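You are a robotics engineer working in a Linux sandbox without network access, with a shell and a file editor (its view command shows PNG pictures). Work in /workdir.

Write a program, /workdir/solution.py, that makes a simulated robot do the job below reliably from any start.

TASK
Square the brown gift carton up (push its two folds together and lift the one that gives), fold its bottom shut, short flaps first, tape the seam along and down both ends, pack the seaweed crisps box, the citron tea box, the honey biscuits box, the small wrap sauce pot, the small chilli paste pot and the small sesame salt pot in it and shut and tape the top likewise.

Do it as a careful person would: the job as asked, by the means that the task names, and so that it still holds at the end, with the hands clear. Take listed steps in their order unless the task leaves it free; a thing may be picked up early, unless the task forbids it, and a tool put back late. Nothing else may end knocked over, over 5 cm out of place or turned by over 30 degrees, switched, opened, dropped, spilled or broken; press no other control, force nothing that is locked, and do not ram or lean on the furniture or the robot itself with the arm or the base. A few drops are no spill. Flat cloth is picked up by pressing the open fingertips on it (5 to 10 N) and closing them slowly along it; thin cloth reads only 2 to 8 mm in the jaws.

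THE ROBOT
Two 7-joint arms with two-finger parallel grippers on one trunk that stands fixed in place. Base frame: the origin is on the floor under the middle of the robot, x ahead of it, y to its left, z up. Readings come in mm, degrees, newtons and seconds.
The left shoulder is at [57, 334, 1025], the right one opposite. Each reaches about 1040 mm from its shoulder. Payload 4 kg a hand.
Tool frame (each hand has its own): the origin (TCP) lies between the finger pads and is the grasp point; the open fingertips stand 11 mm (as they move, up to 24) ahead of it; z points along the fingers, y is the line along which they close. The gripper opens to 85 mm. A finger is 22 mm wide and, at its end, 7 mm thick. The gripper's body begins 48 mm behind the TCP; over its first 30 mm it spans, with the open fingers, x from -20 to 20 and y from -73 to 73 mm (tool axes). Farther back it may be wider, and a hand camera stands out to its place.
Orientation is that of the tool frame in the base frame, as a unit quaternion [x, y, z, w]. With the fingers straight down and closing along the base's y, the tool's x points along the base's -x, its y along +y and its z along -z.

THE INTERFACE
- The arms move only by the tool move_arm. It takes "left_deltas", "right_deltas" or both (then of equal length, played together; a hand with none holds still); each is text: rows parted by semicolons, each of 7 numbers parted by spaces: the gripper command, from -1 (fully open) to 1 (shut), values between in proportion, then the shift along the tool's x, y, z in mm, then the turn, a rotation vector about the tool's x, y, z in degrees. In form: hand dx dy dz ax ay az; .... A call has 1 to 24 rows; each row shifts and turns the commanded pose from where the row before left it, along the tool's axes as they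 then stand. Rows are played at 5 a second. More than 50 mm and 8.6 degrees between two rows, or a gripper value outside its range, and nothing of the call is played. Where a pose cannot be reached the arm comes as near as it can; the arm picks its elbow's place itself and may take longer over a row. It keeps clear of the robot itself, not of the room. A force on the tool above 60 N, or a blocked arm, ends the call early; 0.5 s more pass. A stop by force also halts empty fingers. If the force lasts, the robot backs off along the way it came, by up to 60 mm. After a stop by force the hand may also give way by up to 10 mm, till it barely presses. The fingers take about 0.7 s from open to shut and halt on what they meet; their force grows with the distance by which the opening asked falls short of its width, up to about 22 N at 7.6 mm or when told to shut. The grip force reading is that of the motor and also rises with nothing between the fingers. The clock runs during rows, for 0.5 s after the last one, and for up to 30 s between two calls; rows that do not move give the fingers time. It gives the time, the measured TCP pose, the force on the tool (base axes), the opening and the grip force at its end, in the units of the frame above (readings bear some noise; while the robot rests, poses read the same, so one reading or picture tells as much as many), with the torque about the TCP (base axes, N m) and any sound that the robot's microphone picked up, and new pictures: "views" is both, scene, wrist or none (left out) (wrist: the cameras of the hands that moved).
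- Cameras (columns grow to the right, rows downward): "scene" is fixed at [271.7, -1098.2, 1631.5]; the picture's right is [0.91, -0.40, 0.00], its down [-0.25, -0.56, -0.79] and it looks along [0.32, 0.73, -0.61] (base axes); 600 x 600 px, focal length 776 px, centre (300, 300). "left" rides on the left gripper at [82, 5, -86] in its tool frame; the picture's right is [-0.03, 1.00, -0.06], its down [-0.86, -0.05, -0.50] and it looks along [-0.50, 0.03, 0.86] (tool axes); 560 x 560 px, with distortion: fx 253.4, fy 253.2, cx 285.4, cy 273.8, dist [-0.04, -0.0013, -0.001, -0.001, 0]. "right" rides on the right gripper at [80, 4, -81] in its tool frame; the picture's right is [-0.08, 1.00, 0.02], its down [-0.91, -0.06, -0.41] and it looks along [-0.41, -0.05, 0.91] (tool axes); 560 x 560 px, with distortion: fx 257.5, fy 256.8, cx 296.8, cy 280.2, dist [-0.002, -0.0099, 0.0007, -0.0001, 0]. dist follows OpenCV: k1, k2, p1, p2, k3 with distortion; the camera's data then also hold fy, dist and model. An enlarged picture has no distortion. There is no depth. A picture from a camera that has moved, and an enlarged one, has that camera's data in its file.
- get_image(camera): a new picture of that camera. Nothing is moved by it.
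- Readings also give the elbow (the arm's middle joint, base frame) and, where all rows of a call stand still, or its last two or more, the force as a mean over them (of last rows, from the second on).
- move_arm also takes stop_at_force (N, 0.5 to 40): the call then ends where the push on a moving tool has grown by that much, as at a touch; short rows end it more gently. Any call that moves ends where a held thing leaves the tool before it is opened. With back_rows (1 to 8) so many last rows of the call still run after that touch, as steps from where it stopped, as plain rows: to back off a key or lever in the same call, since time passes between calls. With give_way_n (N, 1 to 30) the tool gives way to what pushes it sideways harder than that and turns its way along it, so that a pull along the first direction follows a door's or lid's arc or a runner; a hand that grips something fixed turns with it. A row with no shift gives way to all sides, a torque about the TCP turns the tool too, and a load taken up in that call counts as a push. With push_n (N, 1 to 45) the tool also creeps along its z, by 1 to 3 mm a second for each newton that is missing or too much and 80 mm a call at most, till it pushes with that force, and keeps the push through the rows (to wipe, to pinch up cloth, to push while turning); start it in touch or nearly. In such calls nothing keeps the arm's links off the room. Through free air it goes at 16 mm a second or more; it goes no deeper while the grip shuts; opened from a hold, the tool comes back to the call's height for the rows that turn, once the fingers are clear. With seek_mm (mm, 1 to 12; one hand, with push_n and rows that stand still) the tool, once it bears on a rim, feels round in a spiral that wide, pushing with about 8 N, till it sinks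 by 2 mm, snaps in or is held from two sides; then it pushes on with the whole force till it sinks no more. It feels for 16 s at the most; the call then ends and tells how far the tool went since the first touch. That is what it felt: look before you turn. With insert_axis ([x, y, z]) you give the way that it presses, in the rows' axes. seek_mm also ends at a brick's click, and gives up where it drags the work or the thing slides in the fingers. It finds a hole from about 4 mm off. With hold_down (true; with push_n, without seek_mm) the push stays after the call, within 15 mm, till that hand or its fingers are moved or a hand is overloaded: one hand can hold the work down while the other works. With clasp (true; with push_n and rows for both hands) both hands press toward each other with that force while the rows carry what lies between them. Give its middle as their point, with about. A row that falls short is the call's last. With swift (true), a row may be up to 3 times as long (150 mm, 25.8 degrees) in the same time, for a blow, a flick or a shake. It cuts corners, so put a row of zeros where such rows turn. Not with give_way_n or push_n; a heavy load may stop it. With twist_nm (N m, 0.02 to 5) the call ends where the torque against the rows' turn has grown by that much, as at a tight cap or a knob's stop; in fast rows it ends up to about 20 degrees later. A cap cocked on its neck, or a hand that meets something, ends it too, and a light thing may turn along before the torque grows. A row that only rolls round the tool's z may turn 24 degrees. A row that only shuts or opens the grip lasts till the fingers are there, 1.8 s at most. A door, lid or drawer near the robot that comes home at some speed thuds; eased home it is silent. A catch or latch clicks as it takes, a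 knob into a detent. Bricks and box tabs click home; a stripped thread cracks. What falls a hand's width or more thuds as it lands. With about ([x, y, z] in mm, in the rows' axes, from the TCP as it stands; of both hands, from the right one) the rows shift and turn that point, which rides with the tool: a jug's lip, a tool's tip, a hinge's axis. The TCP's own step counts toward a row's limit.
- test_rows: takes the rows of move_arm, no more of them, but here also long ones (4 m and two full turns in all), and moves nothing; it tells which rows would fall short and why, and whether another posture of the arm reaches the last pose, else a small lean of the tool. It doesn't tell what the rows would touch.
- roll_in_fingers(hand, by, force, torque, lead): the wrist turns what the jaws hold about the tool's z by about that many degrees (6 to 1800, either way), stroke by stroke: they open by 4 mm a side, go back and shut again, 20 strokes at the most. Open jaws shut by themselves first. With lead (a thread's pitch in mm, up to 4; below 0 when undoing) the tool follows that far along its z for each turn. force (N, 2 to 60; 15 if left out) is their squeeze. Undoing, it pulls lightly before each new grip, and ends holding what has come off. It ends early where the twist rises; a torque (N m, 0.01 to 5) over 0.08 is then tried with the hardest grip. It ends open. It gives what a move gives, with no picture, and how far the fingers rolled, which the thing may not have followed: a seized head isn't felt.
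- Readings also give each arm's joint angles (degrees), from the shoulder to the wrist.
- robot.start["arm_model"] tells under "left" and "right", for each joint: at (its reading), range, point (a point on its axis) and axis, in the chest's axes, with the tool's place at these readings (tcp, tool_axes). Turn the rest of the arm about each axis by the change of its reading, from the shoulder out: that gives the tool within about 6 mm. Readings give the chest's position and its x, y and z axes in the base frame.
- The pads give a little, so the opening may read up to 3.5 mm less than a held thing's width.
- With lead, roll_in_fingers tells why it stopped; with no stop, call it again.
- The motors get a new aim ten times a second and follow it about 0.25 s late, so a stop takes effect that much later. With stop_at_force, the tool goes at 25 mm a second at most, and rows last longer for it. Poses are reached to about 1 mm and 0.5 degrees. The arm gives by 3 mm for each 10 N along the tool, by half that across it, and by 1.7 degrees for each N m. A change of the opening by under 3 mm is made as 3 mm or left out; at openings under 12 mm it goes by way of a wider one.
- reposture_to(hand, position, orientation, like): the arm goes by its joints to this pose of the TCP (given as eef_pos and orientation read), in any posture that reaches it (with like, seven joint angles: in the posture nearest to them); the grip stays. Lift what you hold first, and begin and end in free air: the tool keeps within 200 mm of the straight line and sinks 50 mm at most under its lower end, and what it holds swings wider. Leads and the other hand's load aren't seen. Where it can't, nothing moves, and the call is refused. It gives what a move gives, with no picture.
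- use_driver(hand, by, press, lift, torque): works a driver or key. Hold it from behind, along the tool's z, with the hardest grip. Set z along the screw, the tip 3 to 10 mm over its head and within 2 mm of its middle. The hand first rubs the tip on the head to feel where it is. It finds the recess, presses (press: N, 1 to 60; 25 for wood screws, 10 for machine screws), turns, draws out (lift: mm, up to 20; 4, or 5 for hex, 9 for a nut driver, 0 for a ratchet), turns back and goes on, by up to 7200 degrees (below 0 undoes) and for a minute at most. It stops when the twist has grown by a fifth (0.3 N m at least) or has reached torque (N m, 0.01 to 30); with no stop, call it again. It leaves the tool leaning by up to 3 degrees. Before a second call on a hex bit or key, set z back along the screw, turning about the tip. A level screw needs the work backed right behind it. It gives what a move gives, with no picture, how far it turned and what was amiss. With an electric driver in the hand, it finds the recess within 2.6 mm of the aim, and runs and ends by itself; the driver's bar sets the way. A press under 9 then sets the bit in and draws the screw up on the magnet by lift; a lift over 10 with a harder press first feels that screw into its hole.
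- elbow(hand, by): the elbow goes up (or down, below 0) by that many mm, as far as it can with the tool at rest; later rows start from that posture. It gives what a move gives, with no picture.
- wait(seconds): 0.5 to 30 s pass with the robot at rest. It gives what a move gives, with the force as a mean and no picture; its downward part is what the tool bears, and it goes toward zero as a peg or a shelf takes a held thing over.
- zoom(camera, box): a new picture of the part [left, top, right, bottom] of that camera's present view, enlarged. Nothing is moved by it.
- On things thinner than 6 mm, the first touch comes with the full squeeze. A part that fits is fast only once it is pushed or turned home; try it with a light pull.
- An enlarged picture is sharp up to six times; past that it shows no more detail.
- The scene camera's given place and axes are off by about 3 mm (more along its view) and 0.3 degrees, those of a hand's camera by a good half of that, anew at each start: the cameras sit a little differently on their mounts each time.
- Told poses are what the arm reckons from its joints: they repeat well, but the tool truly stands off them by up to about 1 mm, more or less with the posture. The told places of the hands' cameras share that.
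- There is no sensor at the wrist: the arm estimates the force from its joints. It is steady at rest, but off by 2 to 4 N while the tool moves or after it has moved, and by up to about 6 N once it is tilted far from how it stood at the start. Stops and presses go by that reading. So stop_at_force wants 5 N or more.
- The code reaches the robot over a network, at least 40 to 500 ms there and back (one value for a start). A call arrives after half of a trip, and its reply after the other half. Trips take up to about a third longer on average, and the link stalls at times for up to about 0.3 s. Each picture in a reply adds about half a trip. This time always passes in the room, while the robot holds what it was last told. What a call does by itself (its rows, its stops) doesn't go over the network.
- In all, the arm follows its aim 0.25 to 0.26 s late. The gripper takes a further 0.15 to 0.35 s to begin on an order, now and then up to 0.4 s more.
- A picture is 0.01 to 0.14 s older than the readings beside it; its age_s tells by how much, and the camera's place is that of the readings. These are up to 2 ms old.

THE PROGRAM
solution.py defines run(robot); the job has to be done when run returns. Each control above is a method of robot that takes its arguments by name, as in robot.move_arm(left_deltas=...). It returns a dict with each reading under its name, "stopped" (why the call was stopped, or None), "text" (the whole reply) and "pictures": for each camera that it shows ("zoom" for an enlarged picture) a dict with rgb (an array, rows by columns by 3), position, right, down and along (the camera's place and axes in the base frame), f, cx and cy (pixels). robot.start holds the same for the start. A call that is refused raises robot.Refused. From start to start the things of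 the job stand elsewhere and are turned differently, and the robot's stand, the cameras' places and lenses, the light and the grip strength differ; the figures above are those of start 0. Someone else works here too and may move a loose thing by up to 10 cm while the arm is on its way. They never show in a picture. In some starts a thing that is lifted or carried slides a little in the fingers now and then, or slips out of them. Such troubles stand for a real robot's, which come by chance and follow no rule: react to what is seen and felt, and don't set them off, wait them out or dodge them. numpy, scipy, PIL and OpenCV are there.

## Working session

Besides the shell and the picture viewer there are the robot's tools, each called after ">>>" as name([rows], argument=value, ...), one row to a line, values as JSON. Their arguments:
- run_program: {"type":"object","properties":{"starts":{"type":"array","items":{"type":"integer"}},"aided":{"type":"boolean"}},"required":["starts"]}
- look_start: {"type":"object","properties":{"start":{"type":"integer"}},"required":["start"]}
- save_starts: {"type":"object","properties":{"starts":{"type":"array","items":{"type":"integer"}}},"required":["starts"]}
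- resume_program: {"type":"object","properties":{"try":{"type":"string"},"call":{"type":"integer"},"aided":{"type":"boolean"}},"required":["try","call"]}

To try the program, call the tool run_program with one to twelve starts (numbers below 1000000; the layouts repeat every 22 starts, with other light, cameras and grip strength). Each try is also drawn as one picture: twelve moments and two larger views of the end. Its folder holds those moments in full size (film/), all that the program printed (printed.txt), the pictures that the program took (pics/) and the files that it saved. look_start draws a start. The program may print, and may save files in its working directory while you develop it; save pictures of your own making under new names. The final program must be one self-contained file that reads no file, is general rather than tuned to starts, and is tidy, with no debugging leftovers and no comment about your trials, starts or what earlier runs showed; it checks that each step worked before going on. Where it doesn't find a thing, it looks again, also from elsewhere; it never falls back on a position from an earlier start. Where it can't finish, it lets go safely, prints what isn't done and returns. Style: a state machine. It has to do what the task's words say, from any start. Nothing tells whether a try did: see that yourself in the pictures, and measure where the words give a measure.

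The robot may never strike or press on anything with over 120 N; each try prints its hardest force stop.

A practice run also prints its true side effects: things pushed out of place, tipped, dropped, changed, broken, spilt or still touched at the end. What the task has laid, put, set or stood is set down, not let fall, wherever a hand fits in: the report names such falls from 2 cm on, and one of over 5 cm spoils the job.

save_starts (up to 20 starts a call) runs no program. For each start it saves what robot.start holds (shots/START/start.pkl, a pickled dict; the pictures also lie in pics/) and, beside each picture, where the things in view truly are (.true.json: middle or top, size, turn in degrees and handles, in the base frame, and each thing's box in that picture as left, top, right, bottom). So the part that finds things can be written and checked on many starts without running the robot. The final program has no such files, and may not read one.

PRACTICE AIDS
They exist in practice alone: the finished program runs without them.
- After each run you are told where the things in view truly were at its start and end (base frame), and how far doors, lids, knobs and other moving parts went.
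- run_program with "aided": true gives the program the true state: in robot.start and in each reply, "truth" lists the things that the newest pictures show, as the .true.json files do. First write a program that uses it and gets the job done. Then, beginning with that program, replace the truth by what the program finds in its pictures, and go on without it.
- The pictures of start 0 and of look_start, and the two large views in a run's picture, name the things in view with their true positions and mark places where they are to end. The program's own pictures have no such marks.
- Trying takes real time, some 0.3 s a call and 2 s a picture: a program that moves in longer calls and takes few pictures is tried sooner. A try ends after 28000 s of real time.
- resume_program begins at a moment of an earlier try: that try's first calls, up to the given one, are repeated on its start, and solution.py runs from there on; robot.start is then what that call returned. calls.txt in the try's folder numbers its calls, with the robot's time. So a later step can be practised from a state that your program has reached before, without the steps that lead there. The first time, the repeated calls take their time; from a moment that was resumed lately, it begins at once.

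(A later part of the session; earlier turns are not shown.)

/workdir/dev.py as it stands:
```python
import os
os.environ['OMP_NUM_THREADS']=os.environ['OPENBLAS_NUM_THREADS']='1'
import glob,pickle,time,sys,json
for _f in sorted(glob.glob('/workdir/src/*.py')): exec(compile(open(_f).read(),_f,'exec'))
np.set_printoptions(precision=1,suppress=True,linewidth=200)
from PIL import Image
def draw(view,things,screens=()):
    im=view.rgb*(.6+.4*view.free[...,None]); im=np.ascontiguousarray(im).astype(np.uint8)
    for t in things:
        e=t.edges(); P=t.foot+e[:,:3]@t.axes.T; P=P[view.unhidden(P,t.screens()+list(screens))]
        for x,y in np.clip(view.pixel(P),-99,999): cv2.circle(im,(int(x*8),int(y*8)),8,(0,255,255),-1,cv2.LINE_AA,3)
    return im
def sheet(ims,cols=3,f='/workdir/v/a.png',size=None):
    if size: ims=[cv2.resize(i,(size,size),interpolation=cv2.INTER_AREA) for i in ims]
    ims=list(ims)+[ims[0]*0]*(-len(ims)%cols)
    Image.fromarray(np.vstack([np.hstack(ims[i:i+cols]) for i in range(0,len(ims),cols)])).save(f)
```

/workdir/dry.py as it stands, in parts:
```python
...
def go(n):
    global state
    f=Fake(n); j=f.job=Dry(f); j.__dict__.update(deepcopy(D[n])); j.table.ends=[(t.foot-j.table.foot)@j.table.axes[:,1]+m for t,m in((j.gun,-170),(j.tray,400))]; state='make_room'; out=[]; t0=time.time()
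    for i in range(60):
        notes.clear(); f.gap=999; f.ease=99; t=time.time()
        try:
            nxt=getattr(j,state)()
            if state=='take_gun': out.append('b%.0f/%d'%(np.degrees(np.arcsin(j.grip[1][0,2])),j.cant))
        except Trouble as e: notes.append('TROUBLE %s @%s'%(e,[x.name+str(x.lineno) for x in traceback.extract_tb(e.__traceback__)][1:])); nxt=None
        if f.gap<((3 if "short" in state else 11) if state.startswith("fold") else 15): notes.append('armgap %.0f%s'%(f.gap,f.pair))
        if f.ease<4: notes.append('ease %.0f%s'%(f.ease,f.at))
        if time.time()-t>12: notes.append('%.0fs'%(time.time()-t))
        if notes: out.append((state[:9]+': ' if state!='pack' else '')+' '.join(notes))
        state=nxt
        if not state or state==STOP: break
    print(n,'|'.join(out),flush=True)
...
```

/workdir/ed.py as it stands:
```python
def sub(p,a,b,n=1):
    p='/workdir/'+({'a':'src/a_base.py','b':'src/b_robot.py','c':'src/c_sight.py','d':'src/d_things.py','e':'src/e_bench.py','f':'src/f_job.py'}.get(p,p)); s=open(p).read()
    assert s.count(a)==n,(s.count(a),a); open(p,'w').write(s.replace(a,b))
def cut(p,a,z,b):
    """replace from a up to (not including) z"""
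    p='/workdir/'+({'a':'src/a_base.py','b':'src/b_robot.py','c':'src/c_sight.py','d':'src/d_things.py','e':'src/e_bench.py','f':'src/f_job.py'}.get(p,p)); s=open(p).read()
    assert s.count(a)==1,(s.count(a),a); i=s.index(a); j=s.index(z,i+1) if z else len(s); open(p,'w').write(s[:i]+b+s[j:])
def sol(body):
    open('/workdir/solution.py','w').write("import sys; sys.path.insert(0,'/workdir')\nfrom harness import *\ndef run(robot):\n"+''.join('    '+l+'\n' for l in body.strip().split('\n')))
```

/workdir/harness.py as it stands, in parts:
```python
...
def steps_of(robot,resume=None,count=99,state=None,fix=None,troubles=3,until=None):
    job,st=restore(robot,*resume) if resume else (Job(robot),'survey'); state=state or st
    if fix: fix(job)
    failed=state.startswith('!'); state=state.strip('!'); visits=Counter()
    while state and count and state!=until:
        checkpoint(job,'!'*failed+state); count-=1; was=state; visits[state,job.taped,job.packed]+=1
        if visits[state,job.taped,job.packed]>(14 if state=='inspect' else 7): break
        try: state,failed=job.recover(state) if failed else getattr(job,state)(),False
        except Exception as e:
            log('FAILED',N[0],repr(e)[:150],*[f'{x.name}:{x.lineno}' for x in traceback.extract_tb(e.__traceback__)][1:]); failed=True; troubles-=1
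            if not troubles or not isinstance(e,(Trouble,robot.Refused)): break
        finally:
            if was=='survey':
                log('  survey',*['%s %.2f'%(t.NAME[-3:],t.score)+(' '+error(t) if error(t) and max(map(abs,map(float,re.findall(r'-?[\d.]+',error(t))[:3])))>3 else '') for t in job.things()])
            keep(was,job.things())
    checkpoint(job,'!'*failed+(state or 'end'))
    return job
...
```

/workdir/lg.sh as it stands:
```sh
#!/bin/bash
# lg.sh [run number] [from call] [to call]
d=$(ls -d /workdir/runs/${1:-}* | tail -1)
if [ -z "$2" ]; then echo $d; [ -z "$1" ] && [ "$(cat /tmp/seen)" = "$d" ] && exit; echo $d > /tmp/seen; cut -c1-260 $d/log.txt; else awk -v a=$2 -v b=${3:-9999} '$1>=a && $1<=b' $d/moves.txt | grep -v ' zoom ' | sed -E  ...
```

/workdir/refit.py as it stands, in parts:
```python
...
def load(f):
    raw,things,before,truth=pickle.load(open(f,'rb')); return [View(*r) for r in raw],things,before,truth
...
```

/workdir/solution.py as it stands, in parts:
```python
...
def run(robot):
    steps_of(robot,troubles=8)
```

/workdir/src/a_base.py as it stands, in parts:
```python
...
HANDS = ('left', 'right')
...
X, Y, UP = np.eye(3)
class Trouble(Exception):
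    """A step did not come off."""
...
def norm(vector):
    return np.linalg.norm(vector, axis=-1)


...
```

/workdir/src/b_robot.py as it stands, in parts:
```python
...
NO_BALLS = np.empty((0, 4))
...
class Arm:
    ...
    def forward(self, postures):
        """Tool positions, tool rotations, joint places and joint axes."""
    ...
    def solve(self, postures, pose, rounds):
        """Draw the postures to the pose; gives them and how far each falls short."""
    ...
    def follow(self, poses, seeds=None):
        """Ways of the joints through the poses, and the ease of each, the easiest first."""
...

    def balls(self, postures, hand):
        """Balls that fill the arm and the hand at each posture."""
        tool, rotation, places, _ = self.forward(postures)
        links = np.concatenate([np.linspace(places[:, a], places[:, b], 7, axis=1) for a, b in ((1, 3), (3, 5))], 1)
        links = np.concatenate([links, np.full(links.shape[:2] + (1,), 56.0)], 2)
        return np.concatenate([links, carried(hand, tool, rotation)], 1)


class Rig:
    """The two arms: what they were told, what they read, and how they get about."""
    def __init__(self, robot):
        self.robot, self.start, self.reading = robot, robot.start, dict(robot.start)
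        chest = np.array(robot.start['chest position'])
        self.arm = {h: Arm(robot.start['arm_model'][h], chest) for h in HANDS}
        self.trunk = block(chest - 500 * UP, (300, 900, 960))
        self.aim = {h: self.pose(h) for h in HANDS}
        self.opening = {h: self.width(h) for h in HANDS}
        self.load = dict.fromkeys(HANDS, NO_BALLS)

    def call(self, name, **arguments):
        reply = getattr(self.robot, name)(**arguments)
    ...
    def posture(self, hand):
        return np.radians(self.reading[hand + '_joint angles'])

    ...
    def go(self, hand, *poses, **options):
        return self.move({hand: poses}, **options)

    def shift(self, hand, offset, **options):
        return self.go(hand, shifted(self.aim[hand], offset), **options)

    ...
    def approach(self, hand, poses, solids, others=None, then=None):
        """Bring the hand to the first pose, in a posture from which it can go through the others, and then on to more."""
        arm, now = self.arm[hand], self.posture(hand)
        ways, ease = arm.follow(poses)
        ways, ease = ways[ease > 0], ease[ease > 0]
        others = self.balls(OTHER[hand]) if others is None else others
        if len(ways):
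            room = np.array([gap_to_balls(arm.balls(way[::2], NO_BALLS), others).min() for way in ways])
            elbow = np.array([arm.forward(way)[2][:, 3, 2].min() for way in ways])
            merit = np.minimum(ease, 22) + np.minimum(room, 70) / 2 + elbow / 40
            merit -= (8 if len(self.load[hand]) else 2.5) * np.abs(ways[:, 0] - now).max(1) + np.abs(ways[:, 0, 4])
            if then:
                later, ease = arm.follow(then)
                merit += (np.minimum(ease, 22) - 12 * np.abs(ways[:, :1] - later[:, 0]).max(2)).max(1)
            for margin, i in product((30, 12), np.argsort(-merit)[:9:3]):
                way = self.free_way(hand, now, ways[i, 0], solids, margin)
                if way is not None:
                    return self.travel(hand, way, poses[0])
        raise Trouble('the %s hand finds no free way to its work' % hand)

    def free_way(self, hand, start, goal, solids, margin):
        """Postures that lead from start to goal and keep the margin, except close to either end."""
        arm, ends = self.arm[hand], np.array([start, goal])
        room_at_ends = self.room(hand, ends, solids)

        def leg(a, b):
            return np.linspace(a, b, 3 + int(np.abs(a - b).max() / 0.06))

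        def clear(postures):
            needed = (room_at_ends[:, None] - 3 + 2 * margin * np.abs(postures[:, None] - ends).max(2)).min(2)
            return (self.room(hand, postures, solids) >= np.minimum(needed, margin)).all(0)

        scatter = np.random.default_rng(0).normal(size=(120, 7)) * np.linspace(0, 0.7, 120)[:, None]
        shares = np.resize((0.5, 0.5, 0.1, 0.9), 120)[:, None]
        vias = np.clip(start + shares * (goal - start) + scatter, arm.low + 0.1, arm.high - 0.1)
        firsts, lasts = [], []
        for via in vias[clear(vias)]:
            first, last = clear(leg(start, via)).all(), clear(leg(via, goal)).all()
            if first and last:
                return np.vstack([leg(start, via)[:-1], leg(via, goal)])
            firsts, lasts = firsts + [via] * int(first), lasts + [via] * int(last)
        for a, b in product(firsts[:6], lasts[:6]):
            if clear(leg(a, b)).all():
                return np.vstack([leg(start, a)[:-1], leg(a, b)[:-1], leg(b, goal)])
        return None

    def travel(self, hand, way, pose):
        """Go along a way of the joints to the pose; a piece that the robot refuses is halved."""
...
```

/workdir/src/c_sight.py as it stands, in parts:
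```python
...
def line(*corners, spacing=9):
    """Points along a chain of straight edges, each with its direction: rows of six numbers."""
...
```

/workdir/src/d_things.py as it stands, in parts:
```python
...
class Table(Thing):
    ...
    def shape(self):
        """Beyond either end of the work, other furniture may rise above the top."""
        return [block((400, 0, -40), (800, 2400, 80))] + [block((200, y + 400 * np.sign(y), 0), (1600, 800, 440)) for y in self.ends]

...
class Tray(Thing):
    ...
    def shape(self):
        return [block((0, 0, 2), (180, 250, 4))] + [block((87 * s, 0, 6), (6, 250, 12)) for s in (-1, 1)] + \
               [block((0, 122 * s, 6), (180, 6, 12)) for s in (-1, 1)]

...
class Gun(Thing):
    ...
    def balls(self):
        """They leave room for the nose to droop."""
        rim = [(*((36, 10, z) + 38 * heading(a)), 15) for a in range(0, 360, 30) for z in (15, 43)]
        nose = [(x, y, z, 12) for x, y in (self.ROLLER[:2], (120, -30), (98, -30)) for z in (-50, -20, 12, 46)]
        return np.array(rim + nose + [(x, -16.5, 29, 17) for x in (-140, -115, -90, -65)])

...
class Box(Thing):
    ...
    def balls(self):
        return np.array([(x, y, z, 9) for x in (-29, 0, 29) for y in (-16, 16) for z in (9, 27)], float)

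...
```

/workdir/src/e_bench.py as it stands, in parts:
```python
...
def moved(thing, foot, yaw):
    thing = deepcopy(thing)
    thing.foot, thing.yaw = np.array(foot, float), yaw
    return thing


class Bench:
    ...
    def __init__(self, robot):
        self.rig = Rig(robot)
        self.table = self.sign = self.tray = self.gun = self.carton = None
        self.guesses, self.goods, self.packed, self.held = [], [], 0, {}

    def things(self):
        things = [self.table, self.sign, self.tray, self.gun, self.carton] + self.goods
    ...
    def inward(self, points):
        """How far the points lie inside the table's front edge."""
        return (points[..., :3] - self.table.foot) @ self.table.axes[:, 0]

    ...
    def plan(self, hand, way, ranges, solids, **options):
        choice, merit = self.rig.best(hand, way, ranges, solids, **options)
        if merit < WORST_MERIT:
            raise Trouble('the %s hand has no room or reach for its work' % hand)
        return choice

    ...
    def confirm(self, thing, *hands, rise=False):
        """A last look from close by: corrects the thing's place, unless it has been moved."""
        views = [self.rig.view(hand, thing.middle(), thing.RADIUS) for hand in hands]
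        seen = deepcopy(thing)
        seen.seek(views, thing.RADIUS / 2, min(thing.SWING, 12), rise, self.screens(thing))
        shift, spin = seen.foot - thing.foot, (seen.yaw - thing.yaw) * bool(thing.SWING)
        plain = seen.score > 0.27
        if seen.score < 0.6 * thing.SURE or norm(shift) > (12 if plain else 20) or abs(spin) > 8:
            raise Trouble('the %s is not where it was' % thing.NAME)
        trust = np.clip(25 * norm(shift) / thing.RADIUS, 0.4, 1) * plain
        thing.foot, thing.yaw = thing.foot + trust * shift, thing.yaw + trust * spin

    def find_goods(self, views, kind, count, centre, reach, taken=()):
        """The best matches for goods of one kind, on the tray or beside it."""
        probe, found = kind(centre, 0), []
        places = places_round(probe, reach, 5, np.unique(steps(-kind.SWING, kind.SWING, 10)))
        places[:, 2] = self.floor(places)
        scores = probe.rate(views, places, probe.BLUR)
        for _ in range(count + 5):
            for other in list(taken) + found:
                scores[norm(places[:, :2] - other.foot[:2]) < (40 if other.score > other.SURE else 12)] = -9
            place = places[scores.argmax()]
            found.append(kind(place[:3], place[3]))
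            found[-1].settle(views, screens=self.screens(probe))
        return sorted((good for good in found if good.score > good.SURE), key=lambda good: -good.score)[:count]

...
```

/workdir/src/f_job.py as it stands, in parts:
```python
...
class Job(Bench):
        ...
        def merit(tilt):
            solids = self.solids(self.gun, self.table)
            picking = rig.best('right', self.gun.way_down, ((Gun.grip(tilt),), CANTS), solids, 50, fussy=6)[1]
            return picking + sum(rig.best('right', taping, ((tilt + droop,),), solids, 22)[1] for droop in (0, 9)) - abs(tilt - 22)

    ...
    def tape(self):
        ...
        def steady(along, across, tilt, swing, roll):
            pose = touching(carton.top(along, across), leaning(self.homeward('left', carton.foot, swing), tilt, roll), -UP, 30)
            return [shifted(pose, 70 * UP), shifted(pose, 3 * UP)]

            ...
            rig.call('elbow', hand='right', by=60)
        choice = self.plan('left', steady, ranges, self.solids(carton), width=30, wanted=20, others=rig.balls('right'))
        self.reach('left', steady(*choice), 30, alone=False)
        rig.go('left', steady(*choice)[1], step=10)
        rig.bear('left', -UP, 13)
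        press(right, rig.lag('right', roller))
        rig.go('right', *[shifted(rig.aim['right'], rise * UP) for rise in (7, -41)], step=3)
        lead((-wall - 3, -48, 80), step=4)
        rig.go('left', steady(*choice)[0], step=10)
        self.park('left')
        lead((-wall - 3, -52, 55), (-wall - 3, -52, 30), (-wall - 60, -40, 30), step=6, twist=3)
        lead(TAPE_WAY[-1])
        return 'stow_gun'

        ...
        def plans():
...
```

```bash
cd /workdir && Q=1 ./lg.sh 064_start34 183 203; echo; Q=1 ./lg.sh 064_start34 533 560
```

```text
184 move grasp_gun:412 r p[705.6 -549.5 770.9] lag[0.4 -1. 0.5] F[-0.9 -1.1 1.5] w49.9/0.0 q[-18 54 6 80 -25 28 -143] 
185 move grasp_gun:413 r p[706.3 -549. 771.1] lag[1.1 -0.5 0.7] F[-1. -1. 1.2] w29.3/0.1 q[-18 54 7 79 -25 28 -143] 
186 move grasp_gun:414 r p[714.6 -549.4 767.2] lag[1.4 -0.2 1.8] F[-1.6 -1.1 2.9] w29.3/0.2 q[-18 55 7 78 -25 28 -144] 
187 move grasp_gun:415 r p[714.7 -549.6 767.8] lag[1.5 -0.4 2.4] F[-2. -0.1 4.8] w22.0/29.8 q[-17 55 8 77 -25 29 -144] 
188 move take_gun:435 r p[713.8 -550. 875.9] lag[0.6 -0.8 0.5] F[-0.2 -1.6 -2.4] w26.4/20.7 q[-15 46 12 74 -23 41 -148] 
189 repo tape:442 r p[790.7 -535. 1199.6] lag F[-1.8 -1.8 -0.8] w22.0/29.6 q[-34 28 -26 72 17 23 -116] 
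190 repo tape:442 r p[770.7 -662.5 1122.1] lag F[-1.6 -1.1 -1.1] w22.0/30.3 q[-49 36 -26 87 49 -14 -102] 
191 repo tape:442 r p[648. -588.3 1009.4] lag F[-3.4 -1. 1.6] w22.0/30.0 q[-60 44 -17 103 82 -57 -90] 
193 move recover:694 l p[655.4 -186.1 972.1] lag[-1.8 0.7 -82.8] F[-0.6 0.6 1.3] w85.0/0.1 q[16 60 -27 46 -26 56 -103] stopped in row 6 (left hand): the held thing left the tool; the commanded pose is now the m
194 move recover:694 l p[656.8 -186.9 1055.3] lag[-0.4 -0.1 0.4] F[0.6 -1.2 4.2] w85.0/0.0 q[18 57 -25 37 -26 64 -110] r p[648.4 -588.4 1009.2] lag[0.1 -0.2 -0.3] F[-3.4 -1. 1.3] w22.0/29.3 q[-60 44 -17 103 82 
195 repo put_down:677 l p[493.3 489.8 1096.9] lag F[1. -0.1 0.5] w85.0/0.0 q[-66 15 -48 88 -1 66 13] 
196 repo put_down:677 l p[436.8 524.8 1084.6] lag F[0.5 0. 0.8] w85.0/0.2 q[-76 11 -50 94 1 66 27] 
197 repo stow_gun:502 r p[746.2 -624.8 981.7] lag F[-3.2 1. -1.5] w22.0/29.8 q[-45 42 -19 94 57 -20 -101] 
198 repo stow_gun:502 r p[745.2 -513.7 940.4] lag F[-0.7 -0.1 -2.3] w22.0/29.6 q[-33 41 -26 86 30 20 -109] 
199 repo stow_gun:502 r p[711.4 -549. 876.3] lag F[-1.1 -0.4 -2.1] w22.0/29.9 q[-16 46 10 74 -20 42 -150] 
200 move stow_gun:503 r p[714.6 -550.3 795.5] lag[3.4 -1.3 23.1] F[-10.1 2.2 27.] w22.0/28.7 q[-18 52 6 78 -24 29 -144] 
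201 move stow_gun:504 r p[716. -550.6 795.] lag[4.8 -1.6 47.6] F[-2.8 0.3 2.8] w22.0/30.6 q[-18 52 6 79 -25 28 -144] stopped in row 3 (right hand): the force on the tool changed by as much as was asked; the com
202 move let_gun_go:419 r p[715.5 -550.2 795.1] lag[-0.5 0.4 0.1] F[-0.8 0. 0.1] w50.8/0.0 q[-18 52 6 79 -25 28 -144] 
203 move let_gun_go:420 r p[706.5 -548.6 879.6] lag[1.3 -0.1 -0.8] F[-0.6 -1. -0.6] w50.8/0.1 q[-15 45 12 75 -23 42 -148] 

533 move grasp_gun:412 r p[719.1 -550.5 769.7] lag[1.1 -0.4 -0.7] F[-1.6 0.3 3.1] w49.6/0.1 q[-17 56 8 76 -25 30 -144] 
534 move grasp_gun:413 r p[718.9 -550.3 770.1] lag[0.9 -0.2 -0.3] F[-1.6 0.3 3.1] w28.7/0.1 q[-17 56 8 76 -25 30 -144] 
535 move grasp_gun:414 r p[727.3 -551.7 767.4] lag[1.4 -0.9 2.] F[-2.5 -0.3 6.] w28.7/0.0 q[-17 57 8 74 -26 31 -144] 
536 move grasp_gun:415 r p[727.9 -552.3 767.7] lag[2. -1.5 2.3] F[-2.2 0.3 7.2] w22.0/30.1 q[-17 57 8 74 -26 31 -144] 
537 move take_gun:435 r p[726.8 -551. 874.5] lag[0.9 -0.2 -0.9] F[-1.4 0.6 -1.8] w22.0/29.8 q[-15 48 12 70 -22 43 -149] 
538 repo tape:442 r p[808.5 -575. 1128.1] lag F[-1.5 -1.5 3.1] w0.0/24.0 q[-32 35 -17 69 -7 24 -142] heard: thud stopped (right hand): the held thing left the tool; the commanded pose is now the measured one
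539 move recover:694 l p[655. -121.7 959.2] lag[-0.5 0.4 -5.8] F[-0.5 -1.6 2.5] w85.0/0.0 q[16 55 -2 62 -66 62 -73] 
540 move put_down:675 r p[807.4 -573.2 1128.] lag[-1.1 1.8 -0.1] F[-1. -0.1 3.6] w9.9/0.0 q[-33 35 -18 69 -8 24 -142] 
541 move fetch_gun:512 r p[807.4 -573.3 1128.] lag[0. -0.1 0.] F[-1. -0.1 3.7] w85.0/0.1 q[-33 35 -18 69 -8 24 -142] 
542 repo fetch_gun:512 r p[599.2 -559.6 972.3] lag F[-1.7 -1.1 3.4] w85.0/0.1 q[-32 23 6 115 85 -27 -62] 
544 repo fetch_gun:512 r p[633.5 -457.8 971.1] lag F[-0.6 -1. 1.8] w85.0/0.1 q[37 31 52 116 23 -1 -55] 
546 move grasp_gun:410 r p[633.9 -457.1 971.5] lag[-0.1 0.4 -0.] F[-0.8 -0.8 2.7] w50.5/0.1 q[36 30 51 116 24 0 -54] 
547 repo grasp_gun:410 r p[880.9 -673.8 879.6] lag F[-0.9 0.2 2.6] w50.5/0.0 q[-23 73 21 22 -37 54 -134] 
549 move grasp_gun:412 r p[876.5 -669.7 771.] lag[-0.1 0. 1.] F[-0.5 0.4 1.4] w50.5/0.0 q[-22 77 18 31 -39 41 -127] 
550 move grasp_gun:413 r p[876.3 -669.6 770.8] lag[-0.3 0.1 0.8] F[-0.4 0.5 1.3] w29.3/0.1 q[-22 77 18 32 -39 41 -127] 
551 move grasp_gun:414 r p[885. -669. 770.2] lag[0.4 -0.1 5.2] F[-2.3 0.6 5.5] w29.6/0.8 q[-22 79 18 27 -39 43 -129] 
552 move grasp_gun:415 r p[886.6 -666.9 775.2] lag[2. 2. 10.2] F[0.9 1.5 8.4] w22.0/30.1 q[-23 79 18 26 -39 44 -129] 
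553 move fetch_gun:521 r p[866.7 -661.5 793.] lag[-17.9 7.4 -82.] F[-1. 0.7 -3.7] w22.0/30.1 q[-23 78 20 22 -36 54 -135] stopped in row 12 (right hand): the arm was blocked; the commanded pose is now the measur
554 repo put_down:677 l p[437.5 524.2 1084.5] lag F[0.2 -1.4 1.5] w85.0/0.1 q[-75 11 -49 93 1 66 26] 
555 move put_down:678 r p[801.7 -656.8 909.] lag[1.9 -1.3 6.9] F[-1.3 -0.5 -2.6] w22.0/29.2 q[-22 58 19 46 -35 52 -127] 
556 repo stow_gun:502 r p[720.3 -550.6 878.6] lag F[-0.4 -0.6 -2.9] w22.0/29.7 q[6 47 42 91 -73 29 -105] 
557 move stow_gun:503 r p[721.6 -551.5 776.3] lag[1.3 -1.2 4.3] F[-2.8 0.2 3.5] w22.0/29.1 q[-1 56 31 94 -103 21 -75] 
558 move stow_gun:504 r p[720.9 -551.6 775.2] lag[0.6 -1.3 28.2] F[-2.3 -0.5 1.1] w22.0/29.8 q[-1 56 31 94 -103 21 -74] stopped in row 4 (right hand): the force on the tool changed by as much as was asked; the 
559 move let_gun_go:419 r p[720.3 -550.2 771.9] lag[-0.6 1.4 -3.3] F[-2. -1.2 2.4] w49.6/0.1 q[0 56 30 94 -101 20 -76] 
560 move let_gun_go:420 r p[714.9 -548.1 877.6] lag[0.6 1.7 -2.4] F[-2.1 -1. 2.] w49.6/0.1 q[6 46 41 92 -71 27 -106] 
```

```bash
cd /workdir && cat > e1.py <<'EOF'
from ed import *
cut('e',"        plain = seen.score > 0.27\n","    def find_goods","""        plain = seen.score > 0.27
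        if seen.score < 0.6 * thing.SURE or norm(shift) > (12 if plain else 20) or abs(spin) > 8:
            if plain or norm(thing.foot - self.doubted) > 5:
                self.doubted = thing.foot
                raise Trouble('the %s is not where it was' % thing.NAME)
        trust = np.clip(25 * norm(shift) / thing.RADIUS, 0.4, 1) * plain
        thing.foot, thing.yaw, self.doubted = thing.foot + trust * shift, thing.yaw + trust * spin, np.zeros(3)

""")
sub('e',"""        \"\"\"A last look from close by: corrects the thing's place, unless it has been moved.\"\"\"""",
"""        \"\"\"A last look from close by: corrects the thing's place, unless it has been moved.

        A poor view raises a doubt only once; it is overruled if the thing is then found in the same place.
        \"\"\"""")
sub('e',"""        self.guesses, self.goods, self.packed, self.held = [], [], 0, {}
""","""        self.guesses, self.goods, self.packed, self.held = [], [], 0, {}
        self.doubted = np.zeros(3)
""")
EOF
python3 e1.py; cat > drystubs.py <<'EOF'
_tr=Rig.travel
def tr(s,hand,way,pose):
    if len(s.load[hand]) and (state in('tape','stow_gun') or os.environ.get('ALL')):
        t=s.arm[hand].forward(way)[0]; j=s.robot.job; B=s.arm[hand].balls(way,s.load[hand])[:,14:,:3].mean(1)
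        notes.append('h%.0f/L%.0f/in%.0f/y%.0f'%(B[:,2].max()-j.table.foot[2],norm(np.diff(t,axis=0)).sum(),j.inward(B).min(),B[:,1].min()-j.gun.foot[1]))
    return _tr(s,hand,way,pose)
Rig.travel=tr
EOF
sed -i 's/else 15): notes/else 12): notes/' dry.py; time ./py dry.py 0 1 2 3 5 7 12 17 2>&1 | sort -n | cut -c1-420
```

```text
0 b22/0|tape: h266/L490/in146/y-24|stow_gun: h684/L1158/in132/y-24|b22/0|tape: h533/L855/in146/y-29|stow_gun: h410/L824/in132/y-24
1 b27/0|tape: h544/L1054/in212/y-31|stow_gun: h678/L1107/in126/y1|roll_over: r.way(0,(55,-1),15)=-25|b27/0|tape: h323/L627/in208/y-34 armgap 7[-4, -8, 493]|stow_gun: h292/L726/in126/y-33
2 b17/0|tape: h373/L789/in141/y-2|stow_gun: h421/L821/in135/y-3|b22/0|tape: h357/L822/in141/y-2|stow_gun: h369/L786/in135/y-3
3 b22/0|tape: h319/L510/in208/y-32 l.steady(-45,-35,35,-20,0)=-21 l.steady(-45,-35,35,-20,0)=-21 armgap 4[-2, -8, 493]|stow_gun: h504/L1012/in118/y-31|b27/0|tape: h406/L947/in65/y-32 l.steadyNone=-inf elbow|stow_gun: h446/L986/in118/y-31
5 b22/0|tape: h427/L852/in128/y-23|stow_gun: h452/L822/in143/y-1|b22/0|tape: h294/L745/in128/y-23|stow_gun: h401/L786/in143/y-1
7 b22/-10|tape: h609/L1047/in192/y26|stow_gun: h428/L924/in116/y25|b22/-10|tape: h640/L1109/in192/y26|stow_gun: h364/L882/in116/y25
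12 b22/0|tape: h450/L891/in120/y-10|stow_gun: h445/L819/in155/y-10|b22/0|tape: h1188/L2294/in-28/y-33|stow_gun: h394/L788/in155/y-10
17 b27/0|tape: h620/L940/in207/y-80|stow_gun: h407/L826/in113/y-10|roll_over: r.way(0,(55,-1),5)=-21|b22/0|tape: h242/L421/in207/y-36|stow_gun: h361/L782/in113/y-10
real	1m46.044s
user	3m18.442s
sys	0m1.102s
```

```bash
cd /workdir && cat > e1.py <<'EOF'
from ed import *
sub('b',"""        self.load = dict.fromkeys(HANDS, NO_BALLS)
""","""        self.load = dict.fromkeys(HANDS, NO_BALLS)
        self.random = np.random.default_rng(0)
""")
sub('b',"""    def balls(self, postures, hand):
""","""    def detours(self, ways):
        \"\"\"By how much the tool's path along each way is longer than the straight line.\"\"\"
        tool = self.forward(ways.reshape(-1, 7))[0].reshape(*ways.shape[:-1], 3)
        return norm(np.diff(tool, axis=-2)).sum(-1) - norm(tool[..., -1, :] - tool[..., 0, :])

    def balls(self, postures, hand):
""")
cut('b',"            for margin, i in product((30, 12), np.argsort(-merit)[:9:3]):","    def free_way","""            for margin, i in product((30, 12), np.argsort(-merit)[:9:3]):
                way = self.free_way(hand, now, ways[i, 0], solids, margin)
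                if way is not None:
                    plans.append((merit[i] + margin / 3 - arm.detours(way) / 60, way))
                    if arm.detours(way) < (500 if len(self.load[hand]) else 1000):
                        break
        if not plans:
            raise Trouble('the %s hand finds no free way to its work' % hand)
        self.travel(hand, max(plans, key=lambda plan: plan[0])[1], poses[0])

""")
sub('b',"""        arm, now = self.arm[hand], self.posture(hand)
        ways, ease = arm.follow(poses)""","""        arm, now, plans = self.arm[hand], self.posture(hand), []
        ways, ease = arm.follow(poses)""")
cut('b',"        scatter = np.random.default_rng(0).normal","            first, last = clear(leg(start, via))","""        shares, spread = np.resize((0.5, 0.5, 0.1, 0.9), 120)[:, None], np.linspace(0, 1, 120)[:, None]
        vias = start + shares * (goal - start) + 0.7 * spread * self.random.normal(size=(120, 7))
        over_the_line = np.hstack([1 - shares, shares]) @ arm.forward(ends)[0] + self.random.uniform(0, 200, (120, 1)) * UP
        vias = np.vstack([vias, arm.solve(vias, (over_the_line, arm.forward(vias)[1]), 4)[0]])
        vias = np.clip(vias, arm.low + 0.1, arm.high - 0.1)
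        ways = np.hstack([np.linspace(start, vias, 6, axis=1), np.linspace(vias, goal, 6, axis=1)])
        vias = vias[np.argsort(arm.detours(ways) + 100 * norm(np.diff(ways, axis=1)).sum(1) + 150 * (np.arange(240) > 0))]
        firsts, lasts = [], []
        for via in vias[clear(vias)][:120]:
""")
EOF
python3 e1.py; time ./py dry.py 0 1 2 3 5 7 12 17 2>&1 | sort -n | cut -c1-420
```

```text
0 b22/0|tape: h268/L284/in146/y-26|stow_gun: h381/L808/in132/y-24|b22/0|tape: h352/L482/in146/y-24|stow_gun: h259/L638/in125/y-24
1 b27/0|tape: h372/L477/in212/y-37|stow_gun: h390/L732/in126/y1|roll_over: r.way(0,(55,-1),15)=-25|b27/0|tape: h238/L270/in212/y-52 armgap 7[-4, -8, 493]|stow_gun: h292/L726/in126/y-33
2 b17/0|tape: h291/L256/in141/y-32|stow_gun: h416/L743/in135/y-3|b22/0|tape: h248/L276/in141/y-17|stow_gun: h316/L675/in100/y-3
3 b22/0|tape: h241/L246/in236/y-47 l.steady(-45,-35,35,-20,0)=-21 l.steady(-45,-35,35,-20,0)=-21 armgap 4[-2, -8, 493]|stow_gun: h340/L741/in118/y-31|b27/0|tape: h278/L413/in236/y-32 l.steadyNone=-inf elbow|stow_gun: h271/L664/in118/y-31
5 b22/0|tape: h288/L273/in128/y-32|stow_gun: h424/L772/in143/y-1|b22/0|tape: h266/L384/in128/y-23|stow_gun: h289/L610/in143/y-1
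7 b22/-10|tape: h302/L465/in192/y5|stow_gun: h406/L828/in116/y25|b22/-10|tape: h254/L469/in192/y-45|stow_gun: h313/L783/in116/y25
12 b22/0|tape: h292/L276/in120/y-25|stow_gun: h418/L706/in155/y-10|b22/0|tape: h252/L363/in120/y-39|stow_gun: h259/L625/in155/y-10
17 b27/0|tape: h269/L358/in207/y-21|stow_gun: h404/L890/in113/y-10|roll_over: r.way(0,(55,-1),5)=-21|b22/0|tape: h234/L235/in207/y-44|stow_gun: h259/L636/in101/y-10
real	1m58.094s
user	3m41.640s
sys	0m1.143s
```

```bash
cd /workdir && cat > e1.py <<'EOF'
from ed import *
sub('f',"""        rig.go('left', steady(*choice)[0], step=10)
""","""        rig.shift('left', 50 * UP, step=10)
""")
sol("steps_of(robot,troubles=8)")
EOF
python3 e1.py; rm drystubs.py; sed -i "s/(14 if state=='inspect' else 7)/(20 if state=='inspect' else 10)/" harness.py; cp -r src src_bak9
```

```text
(no output)
```

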